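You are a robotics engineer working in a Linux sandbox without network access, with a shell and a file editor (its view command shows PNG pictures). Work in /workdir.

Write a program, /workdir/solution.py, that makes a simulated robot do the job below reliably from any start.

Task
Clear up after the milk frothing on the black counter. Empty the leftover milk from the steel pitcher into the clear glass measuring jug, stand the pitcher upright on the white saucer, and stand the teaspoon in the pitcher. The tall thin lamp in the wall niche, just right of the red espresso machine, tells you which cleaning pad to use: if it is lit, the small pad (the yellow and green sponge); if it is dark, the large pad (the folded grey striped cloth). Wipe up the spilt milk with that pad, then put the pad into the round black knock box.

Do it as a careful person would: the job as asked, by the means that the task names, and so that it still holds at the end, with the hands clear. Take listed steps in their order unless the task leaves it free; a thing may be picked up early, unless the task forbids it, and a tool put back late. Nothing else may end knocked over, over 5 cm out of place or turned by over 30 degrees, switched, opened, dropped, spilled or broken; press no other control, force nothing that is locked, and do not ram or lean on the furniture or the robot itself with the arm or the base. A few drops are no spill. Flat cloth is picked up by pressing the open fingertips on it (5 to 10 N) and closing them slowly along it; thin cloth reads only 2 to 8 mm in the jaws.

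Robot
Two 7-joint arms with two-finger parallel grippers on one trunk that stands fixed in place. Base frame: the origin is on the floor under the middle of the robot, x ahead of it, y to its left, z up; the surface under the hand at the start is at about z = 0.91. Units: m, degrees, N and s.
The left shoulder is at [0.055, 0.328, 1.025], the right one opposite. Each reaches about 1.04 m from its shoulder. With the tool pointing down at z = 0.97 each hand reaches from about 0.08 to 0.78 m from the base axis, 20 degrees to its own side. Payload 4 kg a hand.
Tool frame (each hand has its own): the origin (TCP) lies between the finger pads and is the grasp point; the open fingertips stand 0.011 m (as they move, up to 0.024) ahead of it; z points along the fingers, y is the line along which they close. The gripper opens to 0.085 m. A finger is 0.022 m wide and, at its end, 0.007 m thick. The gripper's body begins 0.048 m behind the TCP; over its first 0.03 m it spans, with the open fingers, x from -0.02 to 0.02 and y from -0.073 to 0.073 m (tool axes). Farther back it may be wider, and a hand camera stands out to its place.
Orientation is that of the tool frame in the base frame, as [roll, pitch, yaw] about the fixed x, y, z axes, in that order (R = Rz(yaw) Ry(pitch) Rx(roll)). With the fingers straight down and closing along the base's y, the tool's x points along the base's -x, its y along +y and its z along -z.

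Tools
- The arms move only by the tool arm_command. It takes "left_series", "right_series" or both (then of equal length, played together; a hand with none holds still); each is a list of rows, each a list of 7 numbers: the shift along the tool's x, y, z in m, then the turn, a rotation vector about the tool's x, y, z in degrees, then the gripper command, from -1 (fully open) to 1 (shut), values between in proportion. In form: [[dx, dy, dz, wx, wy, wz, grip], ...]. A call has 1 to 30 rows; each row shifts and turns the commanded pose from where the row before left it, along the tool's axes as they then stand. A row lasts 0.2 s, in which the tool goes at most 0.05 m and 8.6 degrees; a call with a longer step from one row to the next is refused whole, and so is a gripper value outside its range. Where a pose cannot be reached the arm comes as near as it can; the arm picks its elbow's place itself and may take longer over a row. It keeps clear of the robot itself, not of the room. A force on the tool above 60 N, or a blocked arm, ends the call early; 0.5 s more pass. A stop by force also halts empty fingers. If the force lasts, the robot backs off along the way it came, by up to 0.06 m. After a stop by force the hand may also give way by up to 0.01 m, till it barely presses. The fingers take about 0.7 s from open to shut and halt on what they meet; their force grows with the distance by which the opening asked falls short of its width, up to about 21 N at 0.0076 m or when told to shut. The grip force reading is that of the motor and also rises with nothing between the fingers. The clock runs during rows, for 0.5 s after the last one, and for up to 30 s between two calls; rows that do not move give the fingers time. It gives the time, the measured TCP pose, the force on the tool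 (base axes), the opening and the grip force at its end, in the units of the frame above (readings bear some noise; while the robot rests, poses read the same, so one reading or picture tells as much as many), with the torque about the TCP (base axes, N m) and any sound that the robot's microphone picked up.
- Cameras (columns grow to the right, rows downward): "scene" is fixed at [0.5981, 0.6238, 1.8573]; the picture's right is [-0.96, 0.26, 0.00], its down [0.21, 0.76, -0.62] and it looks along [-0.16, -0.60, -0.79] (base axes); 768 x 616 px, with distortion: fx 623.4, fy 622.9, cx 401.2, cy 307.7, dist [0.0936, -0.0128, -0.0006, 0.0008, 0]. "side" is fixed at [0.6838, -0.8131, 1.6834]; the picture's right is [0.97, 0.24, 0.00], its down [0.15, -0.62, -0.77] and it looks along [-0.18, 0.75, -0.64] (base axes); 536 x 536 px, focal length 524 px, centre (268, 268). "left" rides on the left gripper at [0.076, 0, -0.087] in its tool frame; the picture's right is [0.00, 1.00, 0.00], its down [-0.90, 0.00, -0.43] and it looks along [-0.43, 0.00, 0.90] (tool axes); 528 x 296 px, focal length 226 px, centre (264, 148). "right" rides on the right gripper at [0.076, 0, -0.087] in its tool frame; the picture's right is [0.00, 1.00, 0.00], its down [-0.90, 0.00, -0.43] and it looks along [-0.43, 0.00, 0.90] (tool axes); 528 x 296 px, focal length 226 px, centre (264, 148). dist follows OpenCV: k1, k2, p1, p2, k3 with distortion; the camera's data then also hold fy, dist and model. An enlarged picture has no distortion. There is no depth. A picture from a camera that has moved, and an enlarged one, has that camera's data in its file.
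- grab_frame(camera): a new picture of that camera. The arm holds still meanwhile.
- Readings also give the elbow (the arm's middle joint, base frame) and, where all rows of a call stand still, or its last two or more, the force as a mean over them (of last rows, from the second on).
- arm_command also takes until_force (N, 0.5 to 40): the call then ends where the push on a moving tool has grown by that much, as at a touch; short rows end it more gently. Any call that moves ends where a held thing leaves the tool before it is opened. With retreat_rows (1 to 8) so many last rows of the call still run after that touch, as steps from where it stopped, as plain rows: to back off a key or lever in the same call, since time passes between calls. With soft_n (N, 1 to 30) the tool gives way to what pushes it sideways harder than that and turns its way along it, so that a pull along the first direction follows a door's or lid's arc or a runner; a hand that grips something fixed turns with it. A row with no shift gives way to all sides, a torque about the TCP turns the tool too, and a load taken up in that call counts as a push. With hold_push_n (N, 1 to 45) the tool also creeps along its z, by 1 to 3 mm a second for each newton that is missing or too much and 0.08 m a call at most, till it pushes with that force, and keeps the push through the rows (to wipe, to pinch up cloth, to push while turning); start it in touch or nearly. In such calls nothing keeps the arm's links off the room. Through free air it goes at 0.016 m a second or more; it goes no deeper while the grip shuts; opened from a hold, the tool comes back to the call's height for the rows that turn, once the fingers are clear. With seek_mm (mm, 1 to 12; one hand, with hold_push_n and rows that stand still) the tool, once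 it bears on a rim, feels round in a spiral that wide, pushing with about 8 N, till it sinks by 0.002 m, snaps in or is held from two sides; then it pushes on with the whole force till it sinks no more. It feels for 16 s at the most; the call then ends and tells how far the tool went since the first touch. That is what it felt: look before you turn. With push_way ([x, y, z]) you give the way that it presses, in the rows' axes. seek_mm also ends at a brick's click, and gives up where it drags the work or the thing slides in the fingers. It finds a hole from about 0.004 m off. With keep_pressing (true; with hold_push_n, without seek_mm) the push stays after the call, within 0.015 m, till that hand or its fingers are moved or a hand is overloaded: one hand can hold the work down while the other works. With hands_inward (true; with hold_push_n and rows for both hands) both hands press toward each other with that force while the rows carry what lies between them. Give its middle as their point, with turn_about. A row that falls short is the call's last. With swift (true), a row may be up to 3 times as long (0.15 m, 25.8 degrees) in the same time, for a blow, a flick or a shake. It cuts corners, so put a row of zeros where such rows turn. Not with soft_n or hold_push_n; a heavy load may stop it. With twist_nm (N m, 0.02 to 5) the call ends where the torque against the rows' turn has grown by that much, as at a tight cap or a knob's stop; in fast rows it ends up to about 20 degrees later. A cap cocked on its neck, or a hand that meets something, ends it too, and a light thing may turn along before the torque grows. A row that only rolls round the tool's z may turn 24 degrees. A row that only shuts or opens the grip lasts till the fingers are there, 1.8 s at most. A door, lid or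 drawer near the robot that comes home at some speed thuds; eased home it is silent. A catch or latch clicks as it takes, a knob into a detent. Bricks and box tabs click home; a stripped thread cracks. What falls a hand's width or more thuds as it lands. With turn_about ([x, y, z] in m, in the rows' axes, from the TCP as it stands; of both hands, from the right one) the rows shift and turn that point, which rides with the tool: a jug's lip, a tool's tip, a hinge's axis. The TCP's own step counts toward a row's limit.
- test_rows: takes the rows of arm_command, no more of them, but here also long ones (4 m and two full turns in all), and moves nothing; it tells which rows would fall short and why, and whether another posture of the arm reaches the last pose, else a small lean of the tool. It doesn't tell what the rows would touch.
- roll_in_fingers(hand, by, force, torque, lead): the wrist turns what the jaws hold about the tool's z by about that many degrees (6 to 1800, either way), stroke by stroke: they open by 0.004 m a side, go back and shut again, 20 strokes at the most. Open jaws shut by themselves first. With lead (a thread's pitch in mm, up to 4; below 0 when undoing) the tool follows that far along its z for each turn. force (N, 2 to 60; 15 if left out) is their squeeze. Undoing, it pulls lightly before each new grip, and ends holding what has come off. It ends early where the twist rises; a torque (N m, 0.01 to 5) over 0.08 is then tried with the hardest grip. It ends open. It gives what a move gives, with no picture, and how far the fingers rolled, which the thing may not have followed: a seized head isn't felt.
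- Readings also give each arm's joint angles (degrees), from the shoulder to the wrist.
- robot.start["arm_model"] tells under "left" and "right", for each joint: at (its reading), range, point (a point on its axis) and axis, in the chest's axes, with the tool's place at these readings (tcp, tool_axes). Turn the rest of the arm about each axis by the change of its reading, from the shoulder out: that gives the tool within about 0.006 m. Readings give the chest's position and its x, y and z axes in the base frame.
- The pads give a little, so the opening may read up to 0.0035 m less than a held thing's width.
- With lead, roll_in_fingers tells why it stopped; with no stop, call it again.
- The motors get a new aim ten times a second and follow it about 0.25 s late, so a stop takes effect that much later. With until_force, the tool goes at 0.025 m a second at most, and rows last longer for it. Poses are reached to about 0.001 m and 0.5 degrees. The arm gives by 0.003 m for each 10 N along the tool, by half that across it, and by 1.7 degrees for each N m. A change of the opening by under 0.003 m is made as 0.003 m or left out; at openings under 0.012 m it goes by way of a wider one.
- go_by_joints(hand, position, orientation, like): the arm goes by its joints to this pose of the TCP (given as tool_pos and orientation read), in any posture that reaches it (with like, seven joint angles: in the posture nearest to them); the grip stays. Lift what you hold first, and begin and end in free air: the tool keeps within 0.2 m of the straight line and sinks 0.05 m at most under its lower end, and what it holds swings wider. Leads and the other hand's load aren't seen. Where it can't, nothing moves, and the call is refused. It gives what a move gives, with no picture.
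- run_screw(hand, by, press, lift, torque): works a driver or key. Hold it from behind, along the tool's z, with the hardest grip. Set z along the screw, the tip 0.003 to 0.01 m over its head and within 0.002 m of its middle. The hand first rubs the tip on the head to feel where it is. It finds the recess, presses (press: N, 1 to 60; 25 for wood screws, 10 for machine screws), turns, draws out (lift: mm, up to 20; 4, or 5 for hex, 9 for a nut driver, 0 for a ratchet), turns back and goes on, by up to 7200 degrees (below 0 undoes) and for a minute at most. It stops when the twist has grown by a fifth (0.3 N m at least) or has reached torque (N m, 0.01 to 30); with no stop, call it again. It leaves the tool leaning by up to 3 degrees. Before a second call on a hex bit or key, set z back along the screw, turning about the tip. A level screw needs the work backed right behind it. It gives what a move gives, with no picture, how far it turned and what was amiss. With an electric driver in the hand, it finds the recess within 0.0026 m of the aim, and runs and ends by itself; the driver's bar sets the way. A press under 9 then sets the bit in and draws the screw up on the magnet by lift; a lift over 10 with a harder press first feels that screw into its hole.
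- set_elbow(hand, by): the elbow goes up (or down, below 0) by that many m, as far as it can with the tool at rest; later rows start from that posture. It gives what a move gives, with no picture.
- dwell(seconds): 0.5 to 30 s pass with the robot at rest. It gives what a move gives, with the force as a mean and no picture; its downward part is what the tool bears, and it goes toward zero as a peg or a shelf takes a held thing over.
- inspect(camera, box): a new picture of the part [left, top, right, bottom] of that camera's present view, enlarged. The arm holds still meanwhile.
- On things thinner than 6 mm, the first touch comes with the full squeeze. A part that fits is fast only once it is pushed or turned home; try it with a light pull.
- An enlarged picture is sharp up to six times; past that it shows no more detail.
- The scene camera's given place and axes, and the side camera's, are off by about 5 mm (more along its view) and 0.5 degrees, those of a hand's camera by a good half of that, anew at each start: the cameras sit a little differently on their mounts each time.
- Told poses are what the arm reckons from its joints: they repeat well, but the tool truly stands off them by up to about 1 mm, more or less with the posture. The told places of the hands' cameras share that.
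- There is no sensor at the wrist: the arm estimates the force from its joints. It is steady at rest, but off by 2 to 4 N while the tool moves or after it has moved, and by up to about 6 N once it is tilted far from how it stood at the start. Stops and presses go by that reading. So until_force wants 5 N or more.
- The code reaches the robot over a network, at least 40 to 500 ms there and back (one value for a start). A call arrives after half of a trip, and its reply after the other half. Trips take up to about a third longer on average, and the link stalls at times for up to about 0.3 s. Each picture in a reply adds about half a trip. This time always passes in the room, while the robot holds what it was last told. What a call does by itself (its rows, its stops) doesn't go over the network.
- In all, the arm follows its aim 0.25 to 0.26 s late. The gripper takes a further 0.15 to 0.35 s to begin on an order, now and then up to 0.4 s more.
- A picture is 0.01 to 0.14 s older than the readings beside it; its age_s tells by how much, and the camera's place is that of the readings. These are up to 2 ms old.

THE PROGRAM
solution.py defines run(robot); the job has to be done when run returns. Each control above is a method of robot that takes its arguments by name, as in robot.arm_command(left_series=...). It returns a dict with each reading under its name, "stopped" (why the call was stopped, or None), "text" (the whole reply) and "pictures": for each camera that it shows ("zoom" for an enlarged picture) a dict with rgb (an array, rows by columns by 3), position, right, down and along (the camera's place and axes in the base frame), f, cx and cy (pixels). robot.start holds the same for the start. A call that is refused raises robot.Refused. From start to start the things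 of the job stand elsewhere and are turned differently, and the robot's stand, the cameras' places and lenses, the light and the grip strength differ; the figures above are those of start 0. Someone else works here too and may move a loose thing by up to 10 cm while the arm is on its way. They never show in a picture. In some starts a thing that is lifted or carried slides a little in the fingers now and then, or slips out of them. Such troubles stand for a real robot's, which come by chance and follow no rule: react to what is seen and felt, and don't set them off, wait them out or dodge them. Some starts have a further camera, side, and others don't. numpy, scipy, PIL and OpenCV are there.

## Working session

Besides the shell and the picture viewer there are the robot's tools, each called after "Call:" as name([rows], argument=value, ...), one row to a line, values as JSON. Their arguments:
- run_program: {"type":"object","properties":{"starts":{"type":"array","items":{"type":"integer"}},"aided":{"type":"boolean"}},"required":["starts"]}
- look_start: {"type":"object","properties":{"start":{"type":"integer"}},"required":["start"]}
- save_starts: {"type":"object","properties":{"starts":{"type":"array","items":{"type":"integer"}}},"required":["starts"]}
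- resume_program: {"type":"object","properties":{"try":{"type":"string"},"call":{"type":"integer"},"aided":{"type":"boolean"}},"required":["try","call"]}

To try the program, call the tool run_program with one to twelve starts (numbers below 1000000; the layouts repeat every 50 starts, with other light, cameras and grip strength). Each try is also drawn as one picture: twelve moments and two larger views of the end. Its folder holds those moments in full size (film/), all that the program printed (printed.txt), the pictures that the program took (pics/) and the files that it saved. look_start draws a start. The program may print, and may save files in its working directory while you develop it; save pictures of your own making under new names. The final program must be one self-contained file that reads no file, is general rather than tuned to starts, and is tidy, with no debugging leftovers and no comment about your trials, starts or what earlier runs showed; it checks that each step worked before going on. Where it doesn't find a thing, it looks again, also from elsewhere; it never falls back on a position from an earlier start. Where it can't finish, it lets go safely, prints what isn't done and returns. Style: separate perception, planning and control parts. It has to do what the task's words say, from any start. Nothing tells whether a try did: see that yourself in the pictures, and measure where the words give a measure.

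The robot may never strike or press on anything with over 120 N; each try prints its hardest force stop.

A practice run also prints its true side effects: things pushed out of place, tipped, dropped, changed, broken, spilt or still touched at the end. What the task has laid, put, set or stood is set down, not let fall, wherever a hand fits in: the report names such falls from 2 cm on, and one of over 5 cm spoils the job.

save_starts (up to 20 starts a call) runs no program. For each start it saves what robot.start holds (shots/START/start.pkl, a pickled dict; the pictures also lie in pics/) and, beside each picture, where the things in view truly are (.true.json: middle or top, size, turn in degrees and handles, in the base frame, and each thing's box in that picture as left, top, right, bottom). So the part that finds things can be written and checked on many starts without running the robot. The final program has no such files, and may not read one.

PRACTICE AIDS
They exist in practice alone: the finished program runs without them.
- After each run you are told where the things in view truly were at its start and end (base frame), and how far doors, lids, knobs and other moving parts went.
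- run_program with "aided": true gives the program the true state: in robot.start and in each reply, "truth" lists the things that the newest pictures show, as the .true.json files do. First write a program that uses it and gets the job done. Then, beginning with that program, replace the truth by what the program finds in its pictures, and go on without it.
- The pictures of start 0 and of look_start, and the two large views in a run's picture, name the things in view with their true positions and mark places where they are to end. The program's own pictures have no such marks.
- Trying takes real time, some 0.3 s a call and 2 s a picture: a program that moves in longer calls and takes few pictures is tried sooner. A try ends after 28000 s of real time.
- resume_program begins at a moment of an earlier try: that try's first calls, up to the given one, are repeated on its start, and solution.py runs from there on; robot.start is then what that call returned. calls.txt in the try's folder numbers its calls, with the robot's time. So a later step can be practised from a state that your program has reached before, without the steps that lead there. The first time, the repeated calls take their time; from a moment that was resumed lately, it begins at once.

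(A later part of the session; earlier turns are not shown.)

Call:
run_program(starts=[4,0,1,2,3,5,6,7,8,9,12,21], aided=true)

```text
start 4: the program ran to its end; ended at 384 s after 233 calls; force stops 0; side effects: pitcher is still touched; sponge was laid on the spill, not wiped over it; picture: runs/024_start4/film.png
truly, at the start (base frame, m): milk pitcher middle [0.61, -0.021, 0.958], turned -82.0 degrees; measuring jug middle [0.796, -0.004, 0.966], turned 7.0 degrees; saucer middle [0.79, -0.36, 0.919], turned 102.0 degrees; teaspoon middle [0.399, -0.235, 0.917], turned -177.0 degrees; sponge middle [0.59, 0.218, 0.926]; knock box middle [0.757, 0.281, 0.97], turned -77.0 degrees
truly, at the end (base frame, m): milk pitcher middle [0.804, -0.348, 1.079], turned -136.0 degrees; measuring jug middle [0.796, -0.004, 0.966], turned 7.0 degrees; saucer middle [0.79, -0.36, 0.919], turned 102.0 degrees; teaspoon middle [0.399, -0.235, 0.917], turned -177.0 degrees; sponge middle [0.59, 0.218, 0.926]; knock box middle [0.757, 0.281, 0.97], turned -77.0 degrees; tamper middle [0.915, -0.229, 0.958], turned -90.0 degrees; tasting glass middle [0.952, -0.391, 0.94], turned -90.0 degrees; tasting glass middle [0.936, -0.116, 0.94], turned -90.0 degrees; tamper middle [0.918, -0.568, 0.958], turned -90.0 degrees; tamper middle [0.922, -0.015, 0.956], turned -90.0 degrees; bar cloth middle [0.479, 0.431, 0.913], its own corners [[0.427, 0.475, 0.911], [0.425, 0.469, 0.913], [0.426, 0.468, 0.914], [0.429, 0.472, 0.917]], 28% lying open; right steam arm middle [0.764, 0.583, 1.205], turned to 0.0 degrees (shut 0.0, open 100.0)
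truly, parts that move: right steam arm turns from 0 (shut) to 100 (open) degrees: 0 at the start, 0 to 0 on the way, 0 at the end; right steam knob turns from 0 (shut) to 120 (open) degrees: -0 at the start, -0 to -0 on the way, -0 at the end
stand_pitcher: the saucer is not to be seen
stand_pitcher: the saucer is not to be seen
stand_pitcher: the saucer is not to be seen
stand_pitcher: the saucer is not to be seen
stand_pitcher: the saucer is not to be seen
Not done: stand the pitcher on the saucer; stand the teaspoon in the pitcher; wipe up the spilt milk; put the pad into the knock box

start 0: the program ran to its end; ended at 292 s after 182 calls; force stops 0; side effects: none; picture: runs/024_start0/film.png
truly, at the start (base frame, m): milk pitcher middle [0.562, -0.339, 0.958], turned 111.0 degrees; measuring jug middle [0.663, -0.036, 0.966], turned -159.0 degrees; saucer middle [0.719, -0.305, 0.919], turned 79.0 degrees; teaspoon middle [0.394, -0.049, 0.917], turned -13.0 degrees; sponge middle [0.404, 0.218, 0.926]; knock box middle [0.739, 0.255, 0.97], turned 113.0 degrees; bar cloth middle [0.479, 0.481, 0.913], its own corners [[0.427, 0.525, 0.911], [0.425, 0.519, 0.913], [0.426, 0.518, 0.914], [0.429, 0.522, 0.917]], 28% lying open
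truly, at the end (base frame, m): milk pitcher middle [0.727, -0.317, 0.972], turned 104.0 degrees; measuring jug middle [0.663, -0.036, 0.966], turned -159.0 degrees; saucer middle [0.719, -0.305, 0.919], turned 79.0 degrees; teaspoon middle [0.732, -0.294, 0.993], turned -169.0 degrees; sponge middle [0.742, 0.228, 0.963]; knock box middle [0.732, 0.256, 0.97], turned 110.0 degrees; bar cloth middle [0.479, 0.481, 0.913], its own corners [[0.427, 0.525, 0.911], [0.425, 0.519, 0.913], [0.426, 0.518, 0.914], [0.429, 0.522, 0.917]], 28% lying open; wall television button middle [0.807, -0.499, 1.431], slid to -0.0 (shut 0.0, open 0.002); right steam knob middle [0.711, 0.688, 1.346], turned to -0.0 degrees (shut 0.0, open 120.0)
truly, parts that move: right steam knob turns from 0 (shut) to 120 (open) degrees: -0 at the start, -0 to -0 on the way, -0 at the end; wall television button slides from 0 (shut) to 2 (open) mm: -0 at the start, -0 to -0 on the way, -0 at the end; right steam arm turns from 0 (shut) to 100 (open) degrees: 0 at the start, 0 to 0 on the way, 0 at the end
stand_spoon: the spoon is not in the fingers
All done.

start 1: the program ran to its end; ended at 305 s after 174 calls; force stops 0; side effects: none; picture: runs/024_start1/film.png
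truly, at the start (base frame, m): milk pitcher middle [0.55, -0.423, 0.958], turned 85.0 degrees; measuring jug middle [0.712, 0.094, 0.966], turned 38.0 degrees; saucer middle [0.71, -0.295, 0.919], turned -135.0 degrees; teaspoon middle [0.513, -0.187, 0.917], turned -55.0 degrees; sponge middle [0.609, 0.313, 0.926]; knock box middle [0.778, 0.382, 0.97], turned 4.0 degrees
truly, at the end (base frame, m): milk pitcher middle [0.723, -0.29, 0.972], turned -150.0 degrees; measuring jug middle [0.712, 0.094, 0.966], turned 38.0 degrees; saucer middle [0.709, -0.295, 0.919], turned -133.0 degrees; teaspoon middle [0.724, -0.295, 0.993], turned -159.0 degrees; sponge middle [0.804, 0.387, 0.963]; knock box middle [0.778, 0.382, 0.97], turned 4.0 degrees; right steam knob middle [0.661, 0.638, 1.346], turned to -0.0 degrees (shut 0.0, open 120.0); right steam arm middle [0.714, 0.583, 1.205], turned to 0.0 degrees (shut 0.0, open 100.0); wall television button middle [0.757, -0.549, 1.431], slid to -0.0 (shut 0.0, open 0.002); bar cloth middle [0.429, 0.431, 0.913], its own corners [[0.377, 0.475, 0.911], [0.375, 0.469, 0.913], [0.376, 0.468, 0.914], [0.379, 0.472, 0.917]], 28% lying open
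truly, parts that move: right steam arm turns from 0 (shut) to 100 (open) degrees: 0 at the start, 0 to 0 on the way, 0 at the end; right steam knob turns from 0 (shut) to 120 (open) degrees: -0 at the start, -0 to -0 on the way, -0 at the end; wall television button slides from 0 (shut) to 2 (open) mm: -0 at the start, -0 to -0 on the way, -0 at the end
All done.

start 2: the program ran to its end; ended at 537 s after 269 calls; force stops 0; side effects: none; picture: runs/024_start2/film.png
truly, at the start (base frame, m): milk pitcher middle [0.314, -0.103, 0.958], turned -149.0 degrees; measuring jug middle [0.57, -0.087, 0.966], turned 0.0 degrees; saucer middle [0.628, -0.397, 0.919], turned 125.0 degrees; teaspoon middle [0.337, -0.384, 0.917], turned -148.0 degrees; sponge middle [0.508, 0.122, 0.926]; knock box middle [0.648, 0.287, 0.97], turned -178.0 degrees; bar cloth middle [0.379, 0.431, 0.913], its own corners [[0.327, 0.475, 0.911], [0.325, 0.469, 0.913], [0.326, 0.468, 0.914], [0.329, 0.472, 0.917]], 28% lying open; right steam arm middle [0.664, 0.583, 1.205], turned to 0.0 degrees (shut 0.0, open 100.0); right steam knob middle [0.611, 0.638, 1.346], turned to -0.0 degrees (shut 0.0, open 120.0); tamper middle [0.854, 0.333, 0.958], turned -90.0 degrees; tasting glass middle [0.858, 0.178, 0.94], turned -90.0 degrees
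truly, at the end (base frame, m): milk pitcher middle [0.619, -0.403, 0.972], turned 31.0 degrees; measuring jug middle [0.57, -0.087, 0.966], turned 0.0 degrees; saucer middle [0.628, -0.397, 0.919], turned 125.0 degrees; teaspoon middle [0.643, -0.409, 0.995], turned 118.0 degrees; sponge middle [0.672, 0.289, 0.963]; knock box middle [0.648, 0.287, 0.97], turned -178.0 degrees; right steam knob middle [0.611, 0.638, 1.346], turned to -0.0 degrees (shut 0.0, open 120.0); right steam arm middle [0.664, 0.583, 1.205], turned to 0.0 degrees (shut 0.0, open 100.0); wall television button middle [0.707, -0.549, 1.431], slid to -0.0 (shut 0.0, open 0.002); bar cloth middle [0.379, 0.431, 0.913], its own corners [[0.327, 0.475, 0.911], [0.325, 0.469, 0.913], [0.326, 0.468, 0.914], [0.329, 0.472, 0.917]], 28% lying open
truly, parts that move: right steam arm turns from 0 (shut) to 100 (open) degrees: 0 at the start, 0 to 0 on the way, 0 at the end; right steam knob turns from 0 (shut) to 120 (open) degrees: -0 at the start, -0 to -0 on the way, -0 at the end; wall television button slides from 0 (shut) to 2 (open) mm: -0 at the start, -0 to -0 on the way, -0 at the end
stand_spoon: the hand does not get to the pitcher
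wipe_up: the sponge is not in the fingers
All done.

start 3: the program ran to its end; ended at 256 s after 152 calls; force stops 0; side effects: none; picture: runs/024_start3/film.png
truly, at the start (base frame, m): milk pitcher middle [0.502, -0.419, 0.958], turned -160.0 degrees; measuring jug middle [0.644, -0.106, 0.966], turned 130.0 degrees; saucer middle [0.655, -0.347, 0.919], turned 3.0 degrees; teaspoon middle [0.369, -0.124, 0.917], turned 169.0 degrees; sponge middle [0.34, 0.149, 0.926]; knock box middle [0.525, 0.259, 0.97], turned 19.0 degrees; bar cloth middle [0.429, 0.431, 0.913], its own corners [[0.377, 0.475, 0.911], [0.375, 0.469, 0.913], [0.376, 0.468, 0.914], [0.379, 0.472, 0.917]], 28% lying open; right steam arm middle [0.714, 0.583, 1.205], turned to 0.0 degrees (shut 0.0, open 100.0)
truly, at the end (base frame, m): milk pitcher middle [0.667, -0.337, 0.972], turned -122.0 degrees; measuring jug middle [0.644, -0.106, 0.966], turned 130.0 degrees; saucer middle [0.655, -0.347, 0.919], turned 4.0 degrees; teaspoon middle [0.659, -0.365, 0.994], turned 98.0 degrees; sponge middle [0.547, 0.269, 0.964]; knock box middle [0.525, 0.259, 0.97], turned 19.0 degrees; right steam knob middle [0.661, 0.638, 1.346], turned to -0.0 degrees (shut 0.0, open 120.0); right steam arm middle [0.714, 0.583, 1.205], turned to 0.0 degrees (shut 0.0, open 100.0); wall television button middle [0.757, -0.549, 1.431], slid to -0.0 (shut 0.0, open 0.002); bar cloth middle [0.429, 0.431, 0.913], its own corners [[0.377, 0.475, 0.911], [0.375, 0.469, 0.913], [0.376, 0.468, 0.914], [0.379, 0.472, 0.917]], 28% lying open
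truly, parts that move: right steam arm turns from 0 (shut) to 100 (open) degrees: 0 at the start, 0 to 0 on the way, 0 at the end; right steam knob turns from 0 (shut) to 120 (open) degrees: -0 at the start, -0 to -0 on the way, -0 at the end; wall television button slides from 0 (shut) to 2 (open) mm: -0 at the start, -0 to -0 on the way, -0 at the end
All done.

start 5: the program ran to its end; ended at 425 s after 222 calls; force stops 0; side effects: sponge is still touched; picture: runs/024_start5/film.png
truly, at the start (base frame, m): milk pitcher middle [0.449, -0.311, 0.958], turned 16.0 degrees; measuring jug middle [0.619, -0.066, 0.966], turned -81.0 degrees; saucer middle [0.738, -0.263, 0.919], turned 79.0 degrees; teaspoon middle [0.456, -0.135, 0.917], turned 63.0 degrees; sponge middle [0.387, 0.111, 0.926]; knock box middle [0.8, 0.24, 0.97], turned 70.0 degrees
truly, at the end (base frame, m): milk pitcher middle [0.723, -0.263, 0.972], turned 3.0 degrees; measuring jug middle [0.619, -0.066, 0.966], turned -81.0 degrees; saucer middle [0.738, -0.263, 0.919], turned 79.0 degrees; teaspoon middle [0.757, -0.265, 0.995], turned 180.0 degrees; sponge middle [0.506, 0.003, 1.024]; knock box middle [0.8, 0.24, 0.97], turned 70.0 degrees; bar cloth middle [0.479, 0.481, 0.913], its own corners [[0.427, 0.525, 0.911], [0.425, 0.519, 0.913], [0.426, 0.518, 0.914], [0.429, 0.522, 0.917]], 28% lying open; tamper middle [0.922, 0.035, 0.956], turned -90.0 degrees
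truly, parts that move: wall television button slides from 0 (shut) to 2 (open) mm: -0 at the start, -0 to -0 on the way, -0 at the end
bin_pad: no arm has a way to the knock box
bin_pad: no arm has a way to the knock box
bin_pad: no arm has a way to the knock box
bin_pad: no arm has a way to the knock box
bin_pad: no arm has a way to the knock box
Not done: put the pad into the knock box

start 6: the program ran to its end; ended at 411 s after 202 calls; force stops 0; side effects: none; picture: runs/024_start6/film.png
truly, at the start (base frame, m): milk pitcher middle [0.597, -0.428, 0.958], turned -8.0 degrees; measuring jug middle [0.725, 0.058, 0.966], turned -133.0 degrees; saucer middle [0.674, -0.268, 0.919], turned 170.0 degrees; teaspoon middle [0.413, -0.128, 0.917], turned -13.0 degrees; sponge middle [0.336, 0.111, 0.926]; knock box middle [0.747, 0.377, 0.97], turned -170.0 degrees; bar cloth middle [0.429, 0.431, 0.913], its own corners [[0.377, 0.475, 0.911], [0.375, 0.469, 0.913], [0.376, 0.468, 0.914], [0.379, 0.472, 0.917]], 28% lying open; right steam arm middle [0.714, 0.583, 1.205], turned to 0.0 degrees (shut 0.0, open 100.0)
truly, at the end (base frame, m): milk pitcher middle [0.682, -0.262, 0.972], turned -146.0 degrees; measuring jug middle [0.725, 0.058, 0.966], turned -133.0 degrees; saucer middle [0.674, -0.268, 0.919], turned 170.0 degrees; teaspoon middle [0.672, -0.256, 0.993], turned -98.0 degrees; sponge middle [0.771, 0.38, 0.963]; knock box middle [0.747, 0.377, 0.97], turned -170.0 degrees; right steam knob middle [0.661, 0.638, 1.346], turned to -0.0 degrees (shut 0.0, open 120.0); right steam arm middle [0.714, 0.583, 1.205], turned to 0.0 degrees (shut 0.0, open 100.0); bar cloth middle [0.429, 0.431, 0.913], its own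 corners [[0.377, 0.475, 0.911], [0.375, 0.469, 0.913], [0.376, 0.468, 0.914], [0.379, 0.472, 0.917]], 28% lying open
truly, parts that move: right steam arm turns from 0 (shut) to 100 (open) degrees: 0 at the start, 0 to 0 on the way, 0 at the end; right steam knob turns from 0 (shut) to 120 (open) degrees: -0 at the start, -0 to -0 on the way, -0 at the end
stand_spoon: stopped in row 5 (right hand): the held thing left the tool; the commanded pose is now the measured one
stand_spoon: stopped in row 8 (right hand): the held thing left the tool; the commanded pose is now the measured one
All done.

start 7: the program ran to its end; ended at 270 s after 159 calls; force stops 0; side effects: none; picture: runs/024_start7/film.png
truly, at the start (base frame, m): milk pitcher middle [0.474, -0.431, 0.958], turned 105.0 degrees; measuring jug middle [0.792, -0.213, 0.966], turned 100.0 degrees; saucer middle [0.792, -0.448, 0.919], turned 10.0 degrees; teaspoon middle [0.4, -0.175, 0.917], turned -164.0 degrees; sponge middle [0.41, 0.154, 0.926]; knock box middle [0.713, 0.505, 0.97], turned -59.0 degrees; bar cloth middle [0.479, 0.431, 0.913], its own corners [[0.427, 0.475, 0.911], [0.425, 0.469, 0.913], [0.426, 0.468, 0.914], [0.429, 0.472, 0.917]], 28% lying open
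truly, at the end (base frame, m): milk pitcher middle [0.78, -0.454, 0.972], turned 13.0 degrees; measuring jug middle [0.792, -0.213, 0.966], turned 100.0 degrees; saucer middle [0.792, -0.448, 0.919], turned 10.0 degrees; teaspoon middle [0.805, -0.46, 0.993], turned 116.0 degrees; sponge middle [0.71, 0.475, 0.964]; knock box middle [0.713, 0.505, 0.97], turned -59.0 degrees; right steam knob middle [0.711, 0.638, 1.346], turned to -0.0 degrees (shut 0.0, open 120.0); bar cloth middle [0.479, 0.431, 0.913], its own corners [[0.427, 0.475, 0.911], [0.425, 0.469, 0.913], [0.426, 0.468, 0.914], [0.429, 0.472, 0.917]], 28% lying open; right steam arm middle [0.76, 0.584, 1.205], turned to 3.6 degrees (shut 0.0, open 100.0)
truly, parts that move: right steam arm turns from 0 (shut) to 100 (open) degrees: 0 at the start, 0 to 3.6 on the way, 3.6 at the end; right steam knob turns from 0 (shut) to 120 (open) degrees: -0 at the start, -0 to -0 on the way, -0 at the end; wall television button slides from 0 (shut) to 2 (open) mm: -0 at the start, -0 to -0 on the way, -0 at the end; right flush button slides from 0 (shut) to 2 (open) mm: -0 at the start, -0 to -0 on the way, -0 at the end; right double shot button slides from 0 (shut) to 2 (open) mm: -0 at the start, -0 to -0 on the way, -0 at the end
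All done.

start 8: the program ran to its end; ended at 387 s after 257 calls; force stops 0; side effects: sponge was laid on the spill, not wiped over it; picture: runs/024_start8/film.png
truly, at the start (base frame, m): milk pitcher middle [0.387, -0.474, 0.958], turned -111.0 degrees; measuring jug middle [0.666, -0.225, 0.966], turned -167.0 degrees; saucer middle [0.662, -0.428, 0.919], turned 148.0 degrees; teaspoon middle [0.477, -0.128, 0.917], turned -129.0 degrees; sponge middle [0.562, 0.049, 0.926]; knock box middle [0.649, 0.375, 0.97], turned -170.0 degrees; bar cloth middle [0.379, 0.381, 0.913], its own corners [[0.327, 0.425, 0.911], [0.325, 0.419, 0.913], [0.326, 0.418, 0.914], [0.329, 0.422, 0.917]], 28% lying open; right steam arm middle [0.664, 0.533, 1.205], turned to 0.0 degrees (shut 0.0, open 100.0); right steam knob middle [0.611, 0.588, 1.346], turned to -0.0 degrees (shut 0.0, open 120.0)
truly, at the end (base frame, m): milk pitcher middle [0.692, -0.729, 0.958], turned -139.0 degrees; measuring jug middle [0.666, -0.225, 0.966], turned -167.0 degrees; saucer middle [0.662, -0.428, 0.919], turned 148.0 degrees; teaspoon middle [0.477, -0.128, 0.917], turned -129.0 degrees; sponge middle [0.562, 0.049, 0.926]; knock box middle [0.649, 0.375, 0.97], turned -170.0 degrees; right steam knob middle [0.611, 0.588, 1.346], turned to -0.0 degrees (shut 0.0, open 120.0); right steam arm middle [0.664, 0.533, 1.205], turned to 0.0 degrees (shut 0.0, open 100.0); wall television button middle [0.707, -0.599, 1.431], slid to -0.0 (shut 0.0, open 0.002); bar cloth middle [0.379, 0.381, 0.913], its own corners [[0.327, 0.425, 0.911], [0.325, 0.419, 0.913], [0.326, 0.418, 0.914], [0.329, 0.422, 0.917]], 28% lying open; right flush button middle [0.605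, 0.758, 1.355], slid to -0.0 (shut 0.0, open 0.002)
truly, parts that move: right steam arm turns from 0 (shut) to 100 (open) degrees: 0 at the start, 0 to 0 on the way, 0 at the end; right steam knob turns from 0 (shut) to 120 (open) degrees: -0 at the start, -0 to -0 on the way, -0 at the end; right flush button slides from 0 (shut) to 2 (open) mm: -0 at the start, -0 to -0 on the way, -0 at the end; wall television button slides from 0 (shut) to 2 (open) mm: -0 at the start, -0 to -0 on the way, -0 at the end
stand_pitcher: stopped (right hand): the held thing left the tool; the commanded pose is now the measured one
stand_pitcher: the pitcher is not to be seen
stand_pitcher: the pitcher is not to be seen
stand_pitcher: the pitcher is not to be seen
stand_pitcher: the pitcher is not to be seen
Not done: stand the pitcher on the saucer; stand the teaspoon in the pitcher; wipe up the spilt milk; put the pad into the knock box

start 9: the program ran to its end; ended at 279 s after 175 calls; force stops 0; side effects: none; picture: runs/024_start9/film.png
truly, at the start (base frame, m): milk pitcher middle [0.433, -0.312, 0.958], turned 93.0 degrees; measuring jug middle [0.636, -0.028, 0.966], turned 65.0 degrees; saucer middle [0.678, -0.362, 0.919], turned 16.0 degrees; teaspoon middle [0.332, -0.087, 0.917], turned 53.0 degrees; sponge middle [0.496, 0.315, 0.926]; knock box middle [0.654, 0.192, 0.97], turned 108.0 degrees; bar cloth middle [0.429, 0.431, 0.913], its own corners [[0.377, 0.475, 0.911], [0.375, 0.469, 0.913], [0.376, 0.468, 0.914], [0.379, 0.472, 0.917]], 28% lying open; right steam arm middle [0.714, 0.583, 1.205], turned to 0.0 degrees (shut 0.0, open 100.0)
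truly, at the end (base frame, m): milk pitcher middle [0.669, -0.374, 0.972], turned 42.0 degrees; measuring jug middle [0.636, -0.028, 0.966], turned 65.0 degrees; saucer middle [0.678, -0.362, 0.919], turned 16.0 degrees; teaspoon middle [0.683, -0.377, 0.993], turned 100.0 degrees; sponge middle [0.659, 0.167, 0.963]; knock box middle [0.654, 0.192, 0.97], turned 108.0 degrees; right steam knob middle [0.661, 0.638, 1.346], turned to -0.0 degrees (shut 0.0, open 120.0); right steam arm middle [0.714, 0.583, 1.205], turned to 0.0 degrees (shut 0.0, open 100.0); bar cloth middle [0.429, 0.431, 0.913], its own corners [[0.377, 0.475, 0.911], [0.375, 0.469, 0.913], [0.376, 0.468, 0.914], [0.379, 0.472, 0.917]], 28% lying open
truly, parts that move: right steam arm turns from 0 (shut) to 100 (open) degrees: 0 at the start, 0 to 0 on the way, 0 at the end; right steam knob turns from 0 (shut) to 120 (open) degrees: -0 at the start, -0 to -0 on the way, -0 at the end
All done.

start 12: the program ran to its end; ended at 279 s after 155 calls; force stops 0; side effects: none; picture: runs/024_start12/film.png
truly, at the start (base frame, m): milk pitcher middle [0.717, -0.243, 0.958], turned -163.0 degrees; measuring jug middle [0.504, -0.169, 0.966], turned -153.0 degrees; saucer middle [0.55, -0.454, 0.919], turned 130.0 degrees; teaspoon middle [0.335, -0.061, 0.917], turned -71.0 degrees; sponge middle [0.355, 0.258, 0.926]; knock box middle [0.674, 0.302, 0.97], turned 105.0 degrees; bar cloth middle [0.429, 0.431, 0.913], its own corners [[0.377, 0.475, 0.911], [0.375, 0.469, 0.913], [0.376, 0.468, 0.914], [0.379, 0.472, 0.917]], 28% lying open; right steam arm middle [0.714, 0.583, 1.205], turned to 0.0 degrees (shut 0.0, open 100.0)
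truly, at the end (base frame, m): milk pitcher middle [0.56, -0.442, 0.972], turned -120.0 degrees; measuring jug middle [0.504, -0.169, 0.966], turned -153.0 degrees; saucer middle [0.55, -0.454, 0.919], turned 130.0 degrees; teaspoon middle [0.562, -0.446, 0.992], turned -141.0 degrees; sponge middle [0.682, 0.28, 0.963]; knock box middle [0.671, 0.303, 0.97], turned 104.0 degrees; right steam knob middle [0.661, 0.638, 1.346], turned to -0.0 degrees (shut 0.0, open 120.0); right steam arm middle [0.714, 0.583, 1.205], turned to 0.0 degrees (shut 0.0, open 100.0); wall television button middle [0.757, -0.549, 1.431], slid to -0.0 (shut 0.0, open 0.002); bar cloth middle [0.429, 0.431, 0.913], its own corners [[0.377, 0.475, 0.911], [0.375, 0.469, 0.913], [0.376, 0.468, 0.914], [0.379, 0.472, 0.917]], 28% lying open
truly, parts that move: right steam arm turns from 0 (shut) to 100 (open) degrees: 0 at the start, 0 to 0 on the way, 0 at the end; right steam knob turns from 0 (shut) to 120 (open) degrees: -0 at the start, -0 to -0 on the way, -0 at the end; wall television button slides from 0 (shut) to 2 (open) mm: -0 at the start, -0 to -0 on the way, -0 at the end
All done.

start 21: the program ran to its end; ended at 298 s after 171 calls; force stops 0; side effects: none; picture: runs/024_start21/film.png
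truly, at the start (base frame, m): milk pitcher middle [0.499, -0.335, 0.958], turned -104.0 degrees; measuring jug middle [0.595, -0.043, 0.966], turned -85.0 degrees; saucer middle [0.745, -0.443, 0.919], turned 147.0 degrees; teaspoon middle [0.367, -0.235, 0.917], turned 133.0 degrees; sponge middle [0.41, 0.273, 0.926]; knock box middle [0.628, 0.473, 0.97], turned -75.0 degrees; bar cloth middle [0.429, 0.431, 0.913], its own corners [[0.377, 0.475, 0.911], [0.375, 0.469, 0.913], [0.376, 0.468, 0.914], [0.379, 0.472, 0.917]], 28% lying open; right steam arm middle [0.714, 0.583, 1.205], turned to 0.0 degrees (shut 0.0, open 100.0); right steam knob middle [0.661, 0.638, 1.346], turned to -0.0 degrees (shut 0.0, open 120.0); tamper middle [0.904, 0.333, 0.958], turned -90.0 degrees
truly, at the end (base frame, m): milk pitcher middle [0.752, -0.429, 0.972], turned -115.0 degrees; measuring jug middle [0.595, -0.043, 0.966], turned -85.0 degrees; saucer middle [0.744, -0.443, 0.919], turned 148.0 degrees; teaspoon middle [0.758, -0.452, 0.993], turned 135.0 degrees; sponge middle [0.618, 0.501, 0.963]; knock box middle [0.628, 0.473, 0.97], turned -75.0 degrees; right steam knob middle [0.661, 0.638, 1.346], turned to -0.0 degrees (shut 0.0, open 120.0); right steam arm middle [0.714, 0.583, 1.205], turned to 0.0 degrees (shut 0.0, open 100.0); wall television button middle [0.757, -0.549, 1.431], slid to -0.0 (shut 0.0, open 0.002); bar cloth middle [0.429, 0.431, 0.913], its own corners [[0.377, 0.475, 0.911], [0.375, 0.469, 0.913], [0.376, 0.468, 0.914], [0.379, 0.472, 0.917]], 28% lying open
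truly, parts that move: right steam arm turns from 0 (shut) to 100 (open) degrees: 0 at the start, 0 to 0 on the way, 0 at the end; right steam knob turns from 0 (shut) to 120 (open) degrees: -0 at the start, -0 to -0 on the way, -0 at the end; wall television button slides from 0 (shut) to 2 (open) mm: -0 at the start, -0 to -0 on the way, -0 at the end; right flush button slides from 0 (shut) to 2 (open) mm: -0 at the start, -0 to -0 on the way, -0 at the end; right double shot button slides from 0 (shut) to 2 (open) mm: -0 at the start, -0 to -0 on the way, -0 at the end; right single shot button slides from 0 (shut) to 2 (open) mm: -0 at the start, -0 to -0 on the way, -0 at the end
All done.
```

```bash
cd /workdir
f(){ sed -n "/$2/,/$3/p" runs/024_start$1/log.txt | cut -c1-200 | sed 's/; the commanded pose.*//' | head -$4; }; f 8 "STEP empty" "not to be seen" 45
```

```text
STEP empty_pitcher #14
  SIGHT #15-21 jug 0.646 -0.231 -166 s0.38 err 0 -2 1
TROUBLE no arm has a way to the pitcher
  PLAN right cost 0.32/0.03 hd -111 dsc 70 cam -0.3 [ 0.38  -0.492  0.997] [-6  9  0 95 19 83 71]
#22 45/134 go_ r   [0.3902, -0.4647, 1.0764] F [-0.4, -0.5, 1.2] o 0.0852 0.1 [-1, 0, -2, 0, 0, 0, 0]  
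  SIGHT #23-28 pitcher 0.380 -0.491 -111 s0.54 err -1 -2 -0
#29 50/153 arm r 3  [0.3909, -0.4642, 1.0771] F [-0.5, 0.7, 0.5] o 0.0852 0.0   
#30 52/155 arm r 7  [0.3793, -0.4909, 0.9968] F [-0.4, -0.4, 0.3] o 0.0852 0.1   
#31 54/158 arm r 5  [0.3795, -0.4909, 0.9969] F [-1.0, -0.1, 0.3] o 0.0696 26.4   
  HOLD pitcher centre in own axes [-18.  -1.  48.] {'yaw': -111.0, 'tilt': 0, 'foot_top_z': [0.91, 1.007]}
#32 58/164 arm r 15  [0.384, -0.4997, 1.0047] F [-1.4, -0.2, -1.8] o 0.0696 26.8   
#33 59/167 arm r 3  [0.3848, -0.4993, 1.0135] F [-1.5, 1.2, -3.1] o 0.0696 26.6   
#34 61/170 arm r 15 {'until_force': 6.0} [0.3841, -0.4997, 0.9972] F [-0.5, -0.8, -3.1] o 0.0696 26.3  stopped in row 9 (right hand): the force on the tool changed by as much as was asked; the command
  HOLD pitcher centre in own axes [-19.  -1.  49.] {'yaw': -159.0, 'tilt': 0, 'foot_top_z': [0.91, 1.007]}
#35 63/174 arm r 5  [0.3851, -0.4997, 0.997] F [-1.8, 0.2, -0.3] o 0.0847 0.1   
#36 65/178 arm r 6  [0.4106, -0.4891, 1.0694] F [0.0, -0.2, -1.1] o 0.0847 0.0   
  PLAN right cost 0.24/0.00 hd 15 dsc 45 cam 0.7 [ 0.4  -0.37  1.33] [-37 -18   0  85 -34  83  47]
#37 68/182 go_ r   [0.3999, -0.3692, 1.3307] F [0.8, 1.0, -0.3] o 0.0847 0.1 [3, 0, 1, 0, 1, 0, -1]  
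  PLAN right cost 1.18/0.00 hd -67 dsc 10 cam 1.0 [ 0.449 -0.478  0.977] [  41   38    0  131 -110  -83    4]
#38 72/188 go_ r   [0.5668, -0.3296, 1.3118] F [-0.6, 1.0, -1.5] o 0.0847 0.1 [-3, 0, -2, 0, -1, 0, 1]  
#39 75/193 go_ r   [0.6854, -0.3005, 1.1445] F [0.6, 0.4, -0.8] o 0.0847 0.1 [0, 0, 0, 0, 1, 0, -1]  
#40 78/197 go_ r   [0.5594, -0.3503, 1.0318] F [-0.2, 0.1, -0.1] o 0.0847 0.1 [0, 0, 0, 0, 0, 0, 0]  
#41 81/201 go_ r   [0.4167, -0.4001, 0.9922] F [-0.1, 2.7, 0.7] o 0.0847 0.1 [0, 0, 0, 0, 0, 0, 0]  
  SIGHT #42-47 pitcher 0.385 -0.501 -158 s0.52 err -1 -2 -0
#48 86/220 arm r 3  [0.4171, -0.4013, 0.9917] F [-0.6, 2.9, 0.8] o 0.0847 0.0   
#49 88/223 arm r 3  [0.4176, -0.4011, 0.9912] F [-0.3, 2.5, 1.2] o 0.0264 0.0   
#50 90/227 arm r 7  [0.4495, -0.4778, 0.9772] F [-1.1, 3.1, 0.4] o 0.0264 0.1   
#51 92/232 arm r 5  [0.4495, -0.4779, 0.9769] F [-1.2, 2.0, -0.7] o 0.0055 25.3   
  HOLD pitcher centre in own axes [-15.   5.  49.] {'yaw': -160.0, 'tilt': 0, 'foot_top_z': [0.91, 1.007]}
#52 95/238 arm r 10  [0.4502, -0.4782, 1.1172] F [-1.3, 0.1, -3.6] o 0.0055 25.8   
  HOLD pitcher centre in own axes [-15.   5.  49.] {'yaw': -160.0, 'tilt': 0, 'foot_top_z': [1.05, 1.147]}
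  PLAN right cost 0.64/0.00 hd -57 dsc 10 cam 0.9 [ 0.753 -0.173  1.135] [  38   60    0   39 -101  -95   74]
#53 100/253 go_ r   [0.7504, -0.1745, 1.1291] F [-0.1, 1.4, -2.1] o 0.0055 25.4 [0, 0, 0, 0, 0, 0, 0]  
  SIGHT #54-59 jug 0.648 -0.229 -167 s0.37 err 2 1 0
  HOLD pitcher centre in own axes [-15.   5.  48.] {'yaw': -152.0, 'tilt': 0, 'foot_top_z': [1.061, 1.159]}
#60 106/282 arm r 10  [0.7525, -0.1736, 1.1492] F [-1.4, 1.5, -2.1] o 0.0055 25.3   
#61 111/327 arm r 24  [0.7079, -0.1992, 1.1802] F [-1.1, 2.8, -3.0] o 0.0055 25.3   
#62 117/467 arm r 24  [0.6358, -0.2405, 1.1777] F [0.1, 2.8, -1.1] o 0.0055 25.1   
#63 119/483 dwe r   [0.6356, -0.2407, 1.1769] F [-0.5, 2.9, -1.1] o 0.0055 25.5   
#64 123/501 arm r 17  [0.7297, -0.1867, 1.169] F [-0.6, 2.2, -1.3] o 0.0055 24.6   
#65 127/524 arm r 16  [0.7531, -0.1737, 1.1286] F [-1.7, 2.1, -2.0] o 0.0055 25.1   
  HOLD pitcher centre in own axes [-15.   6.  48.] {'yaw': -153.0, 'tilt': 0, 'foot_top_z': [1.061, 1.158]}
  SIGHT #66-71 jug 0.648 -0.228 -168 s0.45 err 2 1 -1
STEP stand_pitcher #71
  PLAN right cost 0.81/0.00 hd 46 dsc 10 cam 1.0 [ 0.616 -0.381  0.998] [-74  48 -60 104 -62  43 120]
```

```bash
cd /workdir && f(){ sed -n "/$2/,/$3/p" runs/024_start$1/log.txt | cut -c1-200 | sed 's/; the commanded pose.*//' | head -$4; }; echo ---4; f 4 "STEP stand_p" "not to be seen" 22; echo ---6; f 6 "STEP stand_s" "STEP wipe" 62
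```

```text
---4
STEP stand_pitcher #44
  PLAN right cost 0.49/0.00 hd -44 dsc 10 cam 1.0 [ 0.841 -0.312  0.997] [  9  54 -30  65 -70 -79  62]
#45 91/351 go_ r   [0.8657, -0.0552, 1.2004] F [-1.0, 1.7, 2.0] o 0.0056 24.8 [1, 0, 1, 0, -1, 0, 0]  
#46 94/361 go_ r   [0.8413, -0.3123, 1.097] F [3.2, 2.5, 2.4] o 0.0056 25.4 [1, 0, 2, 0, -1, 1, 0]  
  SIGHT #47-52 saucer NONE
  PLAN left cost 0.21/0.00 hd -50 dsc 55 cam 0.6 [0.45  0.369 1.131] [-32   2   0  99 -36  77  90]
#53 100/388 go_ l   [0.4505, 0.3684, 1.131] F [0.9, -1.4, 1.8] o 0.0851 0.0 [2, 0, 3, 0, 0, 0, 1]  
  SIGHT #54-59 saucer NONE
  PLAN left cost 0.24/0.00 hd -15 dsc 45 cam 0.7 [0.4  0.37 1.33] [-37 -18   0  85 -34  83  47]
#60 106/430 go_ l   [0.4001, 0.3698, 1.3303] F [-0.2, -0.5, 0.6] o 0.0851 0.0 [0, 0, 0, 0, 0, 0, 0]  
  PLAN left cost 2.44/0.65 hd -50 dsc 40 cam 0.8 [ 0.417 -0.142  1.084] [ 30  14 -30 108  49  15 -48]
#61 109/447 go_ l   [0.5363, 0.2617, 1.1771] F [-0.2, -0.3, -1.2] o 0.0851 0.0 [-3, 0, -3, 0, -1, 0, 1]  
#62 112/461 go_ l   [0.4166, -0.1418, 1.0832] F [2.0, -1.2, -0.4] o 0.0851 0.1 [2, 0, 2, 0, -1, 0, 1]  
  SIGHT #63-68 saucer NONE
  PLAN left cost 0.37/0.00 hd -15 dsc 45 cam 0.7 [0.4  0.37 1.33] [ 41 -28  30  85   9  74   8]
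#69 120/505 go_ l   [0.4005, 0.3699, 1.3297] F [-0.3, -0.4, 1.4] o 0.0851 0.0 [1, 0, 0, 0, 1, 0, 0]  
TROUBLE the saucer is not to be seen
---6
STEP stand_spoon #74
  PLAN right cost 0.32/0.00 hd -14 dsc 70 cam -0.3 [ 0.382 -0.121  0.936] [ 21   5 -30 108  23  61 105]
#75 172/728 go_ r   [0.3685, -0.1174, 1.0337] F [-0.6, -0.5, 3.7] o 0.0852 0.0 [-5, 1, -6, 0, 1, 0, -1]  
  SIGHT #76-82 spoon 0.412 -0.128 -14 s0.58 err -1 -0 -1
#83 182/754 arm r 3  [0.3687, -0.1179, 1.0339] F [-0.8, 1.3, 3.4] o 0.0852 0.0   
#84 184/757 arm r 3  [0.3687, -0.1179, 1.034] F [-1.0, 1.3, 3.4] o 0.03 0.1   
#85 187/762 arm r 7  [0.3826, -0.1214, 0.9431] F [0.3, 2.6, 2.7] o 0.03 0.1   
#86 189/765 arm r 7 {'until_force': 6.0} [0.3823, -0.1204, 0.9357] F [-0.3, 2.2, 4.2] o 0.03 0.0  stopped in row 5 (right hand): the force on the tool changed by as much as was asked; the commanded po
#87 190/767 arm r 3  [0.3823, -0.1206, 0.9381] F [0.0, 1.9, 3.1] o 0.03 0.0   
#88 193/772 arm r 5  [0.3823, -0.1205, 0.9379] F [0.0, 1.9, 3.1] o 0.008 33.8   
  HOLD spoon centre in own axes [1. 0. 7.] {'yaw': -13.0, 'tilt': 1, 'foot_top_z': [0.91, 0.924]}
#89 195/779 arm r 8  [0.382, -0.1218, 1.0023] F [-1.3, 1.6, 2.6] o 0.0 26.2  stopped in row 5 (right hand): the held thing left the tool
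TROUBLE stopped in row 5 (right hand): the held thing left the tool
#90 197/786 arm r 3  [0.3822, -0.1219, 1.0021] F [-1.9, 1.3, 2.7] o 0.03 0.1   
#91 200/792 arm r 3  [0.3822, -0.1219, 1.0021] F [-2.0, 1.4, 2.6] o 0.0852 0.1   
  PLAN right cost 0.30/0.00 hd 15 dsc 45 cam 0.7 [ 0.4  -0.37  1.33] [-37 -18   0  85 -34  83  47]
#92 204/799 go_ r   [0.4, -0.3699, 1.3304] F [1.3, 2.6, 1.6] o 0.0852 0.2 [3, 0, 2, 0, 1, -1, -1]  
  SURVEY spoon 0.410 -0.128 -14 s0.60 err -1 -0 -0
  PLAN right cost 0.32/0.00 hd -14 dsc 70 cam -0.3 [ 0.38  -0.121  0.936] [ 21   5 -30 108  24  61 104]
#97 216/834 go_ r   [0.3665, -0.1171, 1.0339] F [0.6, 1.3, 2.2] o 0.0852 0.2 [-1, 0, -1, 0, 0, 0, 0]  
  SIGHT #98-104 spoon 0.410 -0.128 -14 s0.58 err -1 -0 -0
#105 226/867 arm r 3  [0.3676, -0.1176, 1.0339] F [0.7, 1.5, 1.7] o 0.0852 0.0   
#106 228/874 arm r 3  [0.3676, -0.1176, 1.0341] F [0.9, 1.7, 1.8] o 0.0296 0.0   
#107 230/883 arm r 7  [0.3792, -0.1208, 0.9427] F [-1.3, 0.5, 3.4] o 0.0296 0.1   
#108 232/890 arm r 7 {'until_force': 6.0} [0.38, -0.1202, 0.936] F [-1.1, 0.9, 2.8] o 0.0296 0.0  stopped in row 5 (right hand): the force on the tool changed by as much as was asked; the commanded po
#109 234/896 arm r 3  [0.3802, -0.1206, 0.9379] F [-2.1, 0.4, 3.6] o 0.0296 0.1   
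#110 236/905 arm r 5  [0.3801, -0.1206, 0.9377] F [-2.3, 0.4, 3.6] o 0.008 33.4   
  HOLD spoon centre in own axes [1. 0. 7.] {'yaw': -14.0, 'tilt': 0, 'foot_top_z': [0.91, 0.924]}
#111 239/911 arm r 8  [0.3805, -0.1205, 1.0464] F [0.1, 1.4, 1.5] o 0.0 27.5  stopped in row 8 (right hand): the held thing left the tool
TROUBLE stopped in row 8 (right hand): the held thing left the tool
#112 241/915 arm r 3  [0.3804, -0.1204, 1.0463] F [0.1, 1.2, 1.5] o 0.03 0.0   
#113 243/919 arm r 3  [0.3804, -0.1204, 1.0463] F [0.1, 1.3, 1.6] o 0.0852 0.1   
  PLAN right cost 0.30/0.00 hd 15 dsc 45 cam 0.7 [ 0.4  -0.37  1.33] [-37 -18   0  85 -34  83  47]
#114 248/930 go_ r   [0.3999, -0.3697, 1.3306] F [0.9, 1.0, 1.3] o 0.0852 0.0 [3, 0, 2, 0, 1, -1, -1]  
  SURVEY spoon 0.401 -0.125 -10 s0.58 err -1 -0 -1
  PLAN right cost 0.34/0.00 hd -10 dsc 70 cam -0.3 [ 0.371 -0.12   0.936] [ 21   2 -30 110  22  59 110]
#119 260/991 go_ r   [0.3567, -0.1176, 1.0341] F [-0.2, 1.5, 2.7] o 0.0852 0.1 [-6, 0, -6, 0, 0, 0, -1]  
  SIGHT #120-126 spoon 0.401 -0.125 -9 s0.58 err -1 -0 -0
#127 270/1025 arm r 3  [0.3572, -0.1182, 1.0333] F [-0.2, 0.4, 3.0] o 0.0852 0.1   
#128 272/1029 arm r 3  [0.3576, -0.1189, 1.0333] F [-0.4, -0.3, 2.1] o 0.0296 0.2   
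#129 275/1034 arm r 7  [0.3699, -0.1202, 0.9431] F [-1.0, 2.0, 1.8] o 0.0296 0.0   
#130 277/1038 arm r 7 {'until_force': 6.0} [0.3698, -0.1194, 0.9357] F [-2.0, 1.2, 2.6] o 0.0296 0.2  stopped in row 5 (right hand): the force on the tool changed by as much as was asked; the commande
#131 278/1044 arm r 3  [0.3708, -0.1198, 0.9372] F [-0.9, 0.9, 1.8] o 0.0296 0.0   
#132 281/1051 arm r 5  [0.3705, -0.1199, 0.9373] F [0.0, 0.6, 1.6] o 0.008 34.0   
  HOLD spoon centre in own axes [1. 0. 7.] {'yaw': -9.0, 'tilt': 1, 'foot_top_z': [0.91, 0.924]}
#133 284/1059 arm r 8  [0.3704, -0.1206, 1.0472] F [0.0, 2.0, -0.2] o 0.008 33.7   
  HOLD spoon centre in own axes [1. 0. 7.] {'yaw': -9.0, 'tilt': 1, 'foot_top_z': [1.02, 1.035]}
  PLAN right cost 0.65/0.08 hd 80 dsc 36 cam 0.8 [ 0.668 -0.276  1.037] [-29  44 -30  46 -34  90  86]
#134 287/1068 go_ r   [0.5046, -0.1146, 1.1465] F [-0.1, 1.8, 0.2] o 0.008 33.9 [0, 0, 0, 0, 0, 0, 0]  
#135 289/1074 go_ r   [0.6704, -0.2621, 1.1671] F [3.0, 2.1, -1.6] o 0.008 33.5 [0, 0, 0, 0, 0, 0, 0]  
  SIGHT #136-141 pitcher 0.669 -0.272 -143 s0.53 err 1 -1 3
  HOLD spoon centre in own axes [1. 1. 6.] {'yaw': -99.0, 'tilt': 76, 'foot_top_z': [1.062, 1.201]}
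#142 297/1099 arm r 4  [0.6695, -0.2649, 1.1486] F [0.2, 2.2, -1.3] o 0.008 33.5   
#143 304/1113 arm r 30 {'until_force': 6.0} [0.6683, -0.2769, 1.0358] F [0.9, 3.6, -1.5] o 0.008 33.6   
  HOLD spoon centre in own axes [0. 0. 6.] {'yaw': -96.0, 'tilt': 76, 'foot_top_z': [0.93, 1.07]}
#144 307/1120 arm r 5  [0.6685, -0.2772, 1.036] F [1.1, 3.5, -1.1] o 0.0248 0.1   
#145 309/1129 arm r 6  [0.6619, -0.3253, 1.0908] F [0.0, 1.8, -2.0] o 0.0248 0.0   
#146 311/1136 arm r 3  [0.662, -0.3248, 1.0909] F [-0.2, 2.0, -1.9] o 0.0852 0.1   
  PLAN right cost 0.32/0.00 hd 15 dsc 45 cam 0.7 [ 0.4  -0.37  1.33] [-37 -18   0  85 -34  83  47]
#147 315/1147 go_ r   [0.3998, -0.3697, 1.3306] F [-0.3, 2.3, 1.0] o 0.0852 0.1 [1, 0, 1, 0, 0, 0, 0]  
  SIGHT #148-154 pitcher 0.669 -0.271 -145 s0.45 err 0 0 1
STEP wipe_up #154
```

```bash
cd /workdir && f(){ sed -n "/$2/,/$3/p" runs/024_start$1/log.txt | cut -c1-200 | sed 's/; the commanded pose.*//' | head -$4; }; echo ---8; f 8 "STEP stand_p" "not to be seen" 16; echo ---0; f 0 "STEP stand_s" "STEP wipe" 60 | grep -v "arm r 3 "; 
```

```text
---8
STEP stand_pitcher #71
  PLAN right cost 0.81/0.00 hd 46 dsc 10 cam 1.0 [ 0.616 -0.381  0.998] [-74  48 -60 104 -62  43 120]
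#72 135/572 go_ r   [0.7875, -0.7663, 1.1289] F [-0.5, 1.8, -1.7] o 0.0055 24.8 [1, -1, 2, 0, -1, 1, 0]  
#73 138/584 go_ r   [0.4518, -1.0726, 1.1986] F [-1.5, 2.7, -1.0] o 0.0055 25.5 [2, -2, 6, 0, 1, 3, -5]  
#74 141/592 go_ r   [0.6625, -0.7462, 1.0812] F [-1.0, 1.7, 0.4] o 0.0 21.1 [0, 0, -1, 0, 4, -1, -4] stopped (right hand): the held thing left the tool
TROUBLE stopped (right hand): the held thing left the tool
#75 143/596 arm r 3  [0.6625, -0.746, 1.0813] F [-0.7, 1.6, 0.0] o 0.0259 0.1   
#76 145/602 arm r 3  [0.6625, -0.746, 1.0813] F [-0.6, 1.6, 0.0] o 0.0852 0.0   
  PLAN right cost 0.35/0.00 hd 15 dsc 45 cam 0.7 [ 0.4  -0.37  1.33] [-37 -18   0  85 -34  83  47]
#77 149/613 go_ r   [0.4, -0.3702, 1.3302] F [0.0, 0.9, 0.1] o 0.0852 0.1 [2, 0, 1, 0, 1, -1, -1]  
  SIGHT #82-88 pitcher NONE
  PLAN left cost 0.31/0.00 hd 0 dsc 55 cam 0.6 [0.395 0.25  1.131] [-26 -23 -30 115 -11  51  -1]
#89 164/670 go_ l   [0.3946, 0.2497, 1.1313] F [3.0, 2.3, -1.3] o 0.0852 0.0 [1, 0, 1, 0, 1, 0, 0]  
  SIGHT #90-95 pitcher NONE
  PLAN left cost 0.26/0.00 hd -15 dsc 45 cam 0.7 [0.4  0.37 1.33] [-37 -18   0  85 -34  83  47]
#96 174/718 go_ l   [0.4002, 0.3705, 1.3304] F [3.2, -0.8, -3.4] o 0.0852 0.1 [3, 0, 2, 0, 1, 0, -1]  
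---0
STEP stand_spoon #75
  PLAN right cost 0.38/0.00 hd -13 dsc 70 cam -0.3 [ 0.365 -0.043  0.936] [ 34  12 -30 101  28  67  93]
#76 140/621 go_ r   [0.3508, -0.0394, 1.0335] F [1.0, 1.3, 0.3] o 0.0853 0.1 [0, 0, 0, 0, 0, 0, 0]  
  SIGHT #77-83 spoon 0.395 -0.050 -13 s0.63 err 1 -1 0
#86 150/648 arm r 7  [0.365, -0.0445, 0.9425] F [-1.6, 2.0, 1.2] o 0.0301 0.1   
#87 152/651 arm r 7 {'until_force': 6.0} [0.3649, -0.0436, 0.9357] F [-1.3, 1.1, 2.3] o 0.0301 0.4  stopped in row 5 (right hand): the force on the tool changed by as much as was asked; the commanded 
#89 155/658 arm r 5  [0.3654, -0.0442, 0.938] F [-1.3, 1.6, 0.3] o 0.0 16.9   
  HOLD spoon centre in own axes [ 65. -63.   7.] {'yaw': -21.0, 'tilt': 13, 'foot_top_z': [0.907, 0.928]}
TROUBLE the spoon is not in the fingers
#91 159/667 arm r 7  [0.3514, -0.0395, 1.0338] F [-0.4, 0.3, 2.0] o 0.0301 0.1   
  PLAN right cost 0.33/0.00 hd 15 dsc 45 cam 0.7 [ 0.4  -0.37  1.33] [-37 -18   0  85 -34  83  47]
#93 165/680 go_ r   [0.4001, -0.3702, 1.3307] F [-0.2, 2.2, -2.0] o 0.0853 0.1 [3, 0, 1, 0, 1, -1, -1]  
  SURVEY spoon 0.445 -0.127 -21 s0.58 err 0 -1 0
  PLAN right cost 0.34/0.00 hd -21 dsc 70 cam -0.3 [ 0.417 -0.116  0.936] [ 46   8   0 103  21  62 104]
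#98 173/711 go_ r   [0.4036, -0.1111, 1.0332] F [-1.9, -0.6, 1.4] o 0.0853 0.0 [-1, 0, -1, 0, 1, 0, -1]  
  SIGHT #99-105 spoon 0.446 -0.127 -20 s0.59 err 1 -1 1
#108 183/750 arm r 7  [0.4174, -0.1168, 0.943] F [-0.9, -0.5, 0.4] o 0.0301 0.1   
#109 184/756 arm r 7 {'until_force': 6.0} [0.4167, -0.1164, 0.9359] F [-1.5, 0.5, 1.1] o 0.0301 0.4  stopped in row 5 (right hand): the force on the tool changed by as much as was asked; the commanded
#111 188/766 arm r 5  [0.4171, -0.1168, 0.9378] F [0.0, 1.9, 2.2] o 0.0028 16.3   
  HOLD spoon centre in own axes [-2. -2. 11.] {'yaw': -30.0, 'tilt': 88, 'foot_top_z': [0.9, 0.942]}
#112 190/771 arm r 8  [0.4155, -0.1164, 1.0465] F [-0.6, -0.7, 0.2] o 0.0028 15.8   
  HOLD spoon centre in own axes [-1. -2. 10.] {'yaw': -30.0, 'tilt': 88, 'foot_top_z': [1.008, 1.05]}
  PLAN right cost 0.65/0.08 hd 40 dsc 36 cam 0.8 [ 0.719 -0.307  1.037] [-15  26   0  74 -53  56  77]
#113 193/778 go_ r   [0.5389, -0.127, 1.1462] F [-0.4, -0.5, -0.5] o 0.0028 16.0 [0, 0, 0, 0, 0, 0, 0]  
#114 195/790 go_ r   [0.7295, -0.2986, 1.1669] F [-1.8, 1.6, -2.7] o 0.0028 15.7 [0, 0, 0, 0, -1, 0, 1]  
  SIGHT #115-121 pitcher 0.723 -0.303 104 s0.53 err 0 -2 0
  HOLD spoon centre in own axes [-2. -3.  9.] {'yaw': -172.0, 'tilt': 99, 'foot_top_z': [1.063, 1.205]}
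#122 200/822 arm r 4  [0.728, -0.2988, 1.1478] F [0.0, 0.9, -2.2] o 0.0028 15.7   
#123 207/840 arm r 30 {'until_force': 6.0} [0.7206, -0.3055, 1.0373] F [-1.1, 0.9, -0.6] o 0.0028 15.7   
  HOLD spoon centre in own axes [-1. -3.  8.] {'yaw': -173.0, 'tilt': 99, 'foot_top_z': [0.933, 1.075]}
#124 209/849 arm r 5  [0.7203, -0.3055, 1.0372] F [-1.5, 2.3, 0.0] o 0.0248 0.1   
#125 211/854 arm r 6  [0.6827, -0.3369, 1.0928] F [-0.5, 0.6, -0.5] o 0.0248 0.0   
  PLAN right cost 0.26/0.00 hd 15 dsc 45 cam 0.7 [ 0.4  -0.37  1.33] [-37 -18   0  85 -34  83  47]
#127 216/868 go_ r   [0.3995, -0.3699, 1.33] F [-2.2, -0.5, -1.3] o 0.0853 0.0 [2, 0, 1, 0, 1, 0, -1]  
  SIGHT #128-134 pitcher 0.724 -0.303 104 s0.50 err 1 -2 0
STEP wipe_up #134
```

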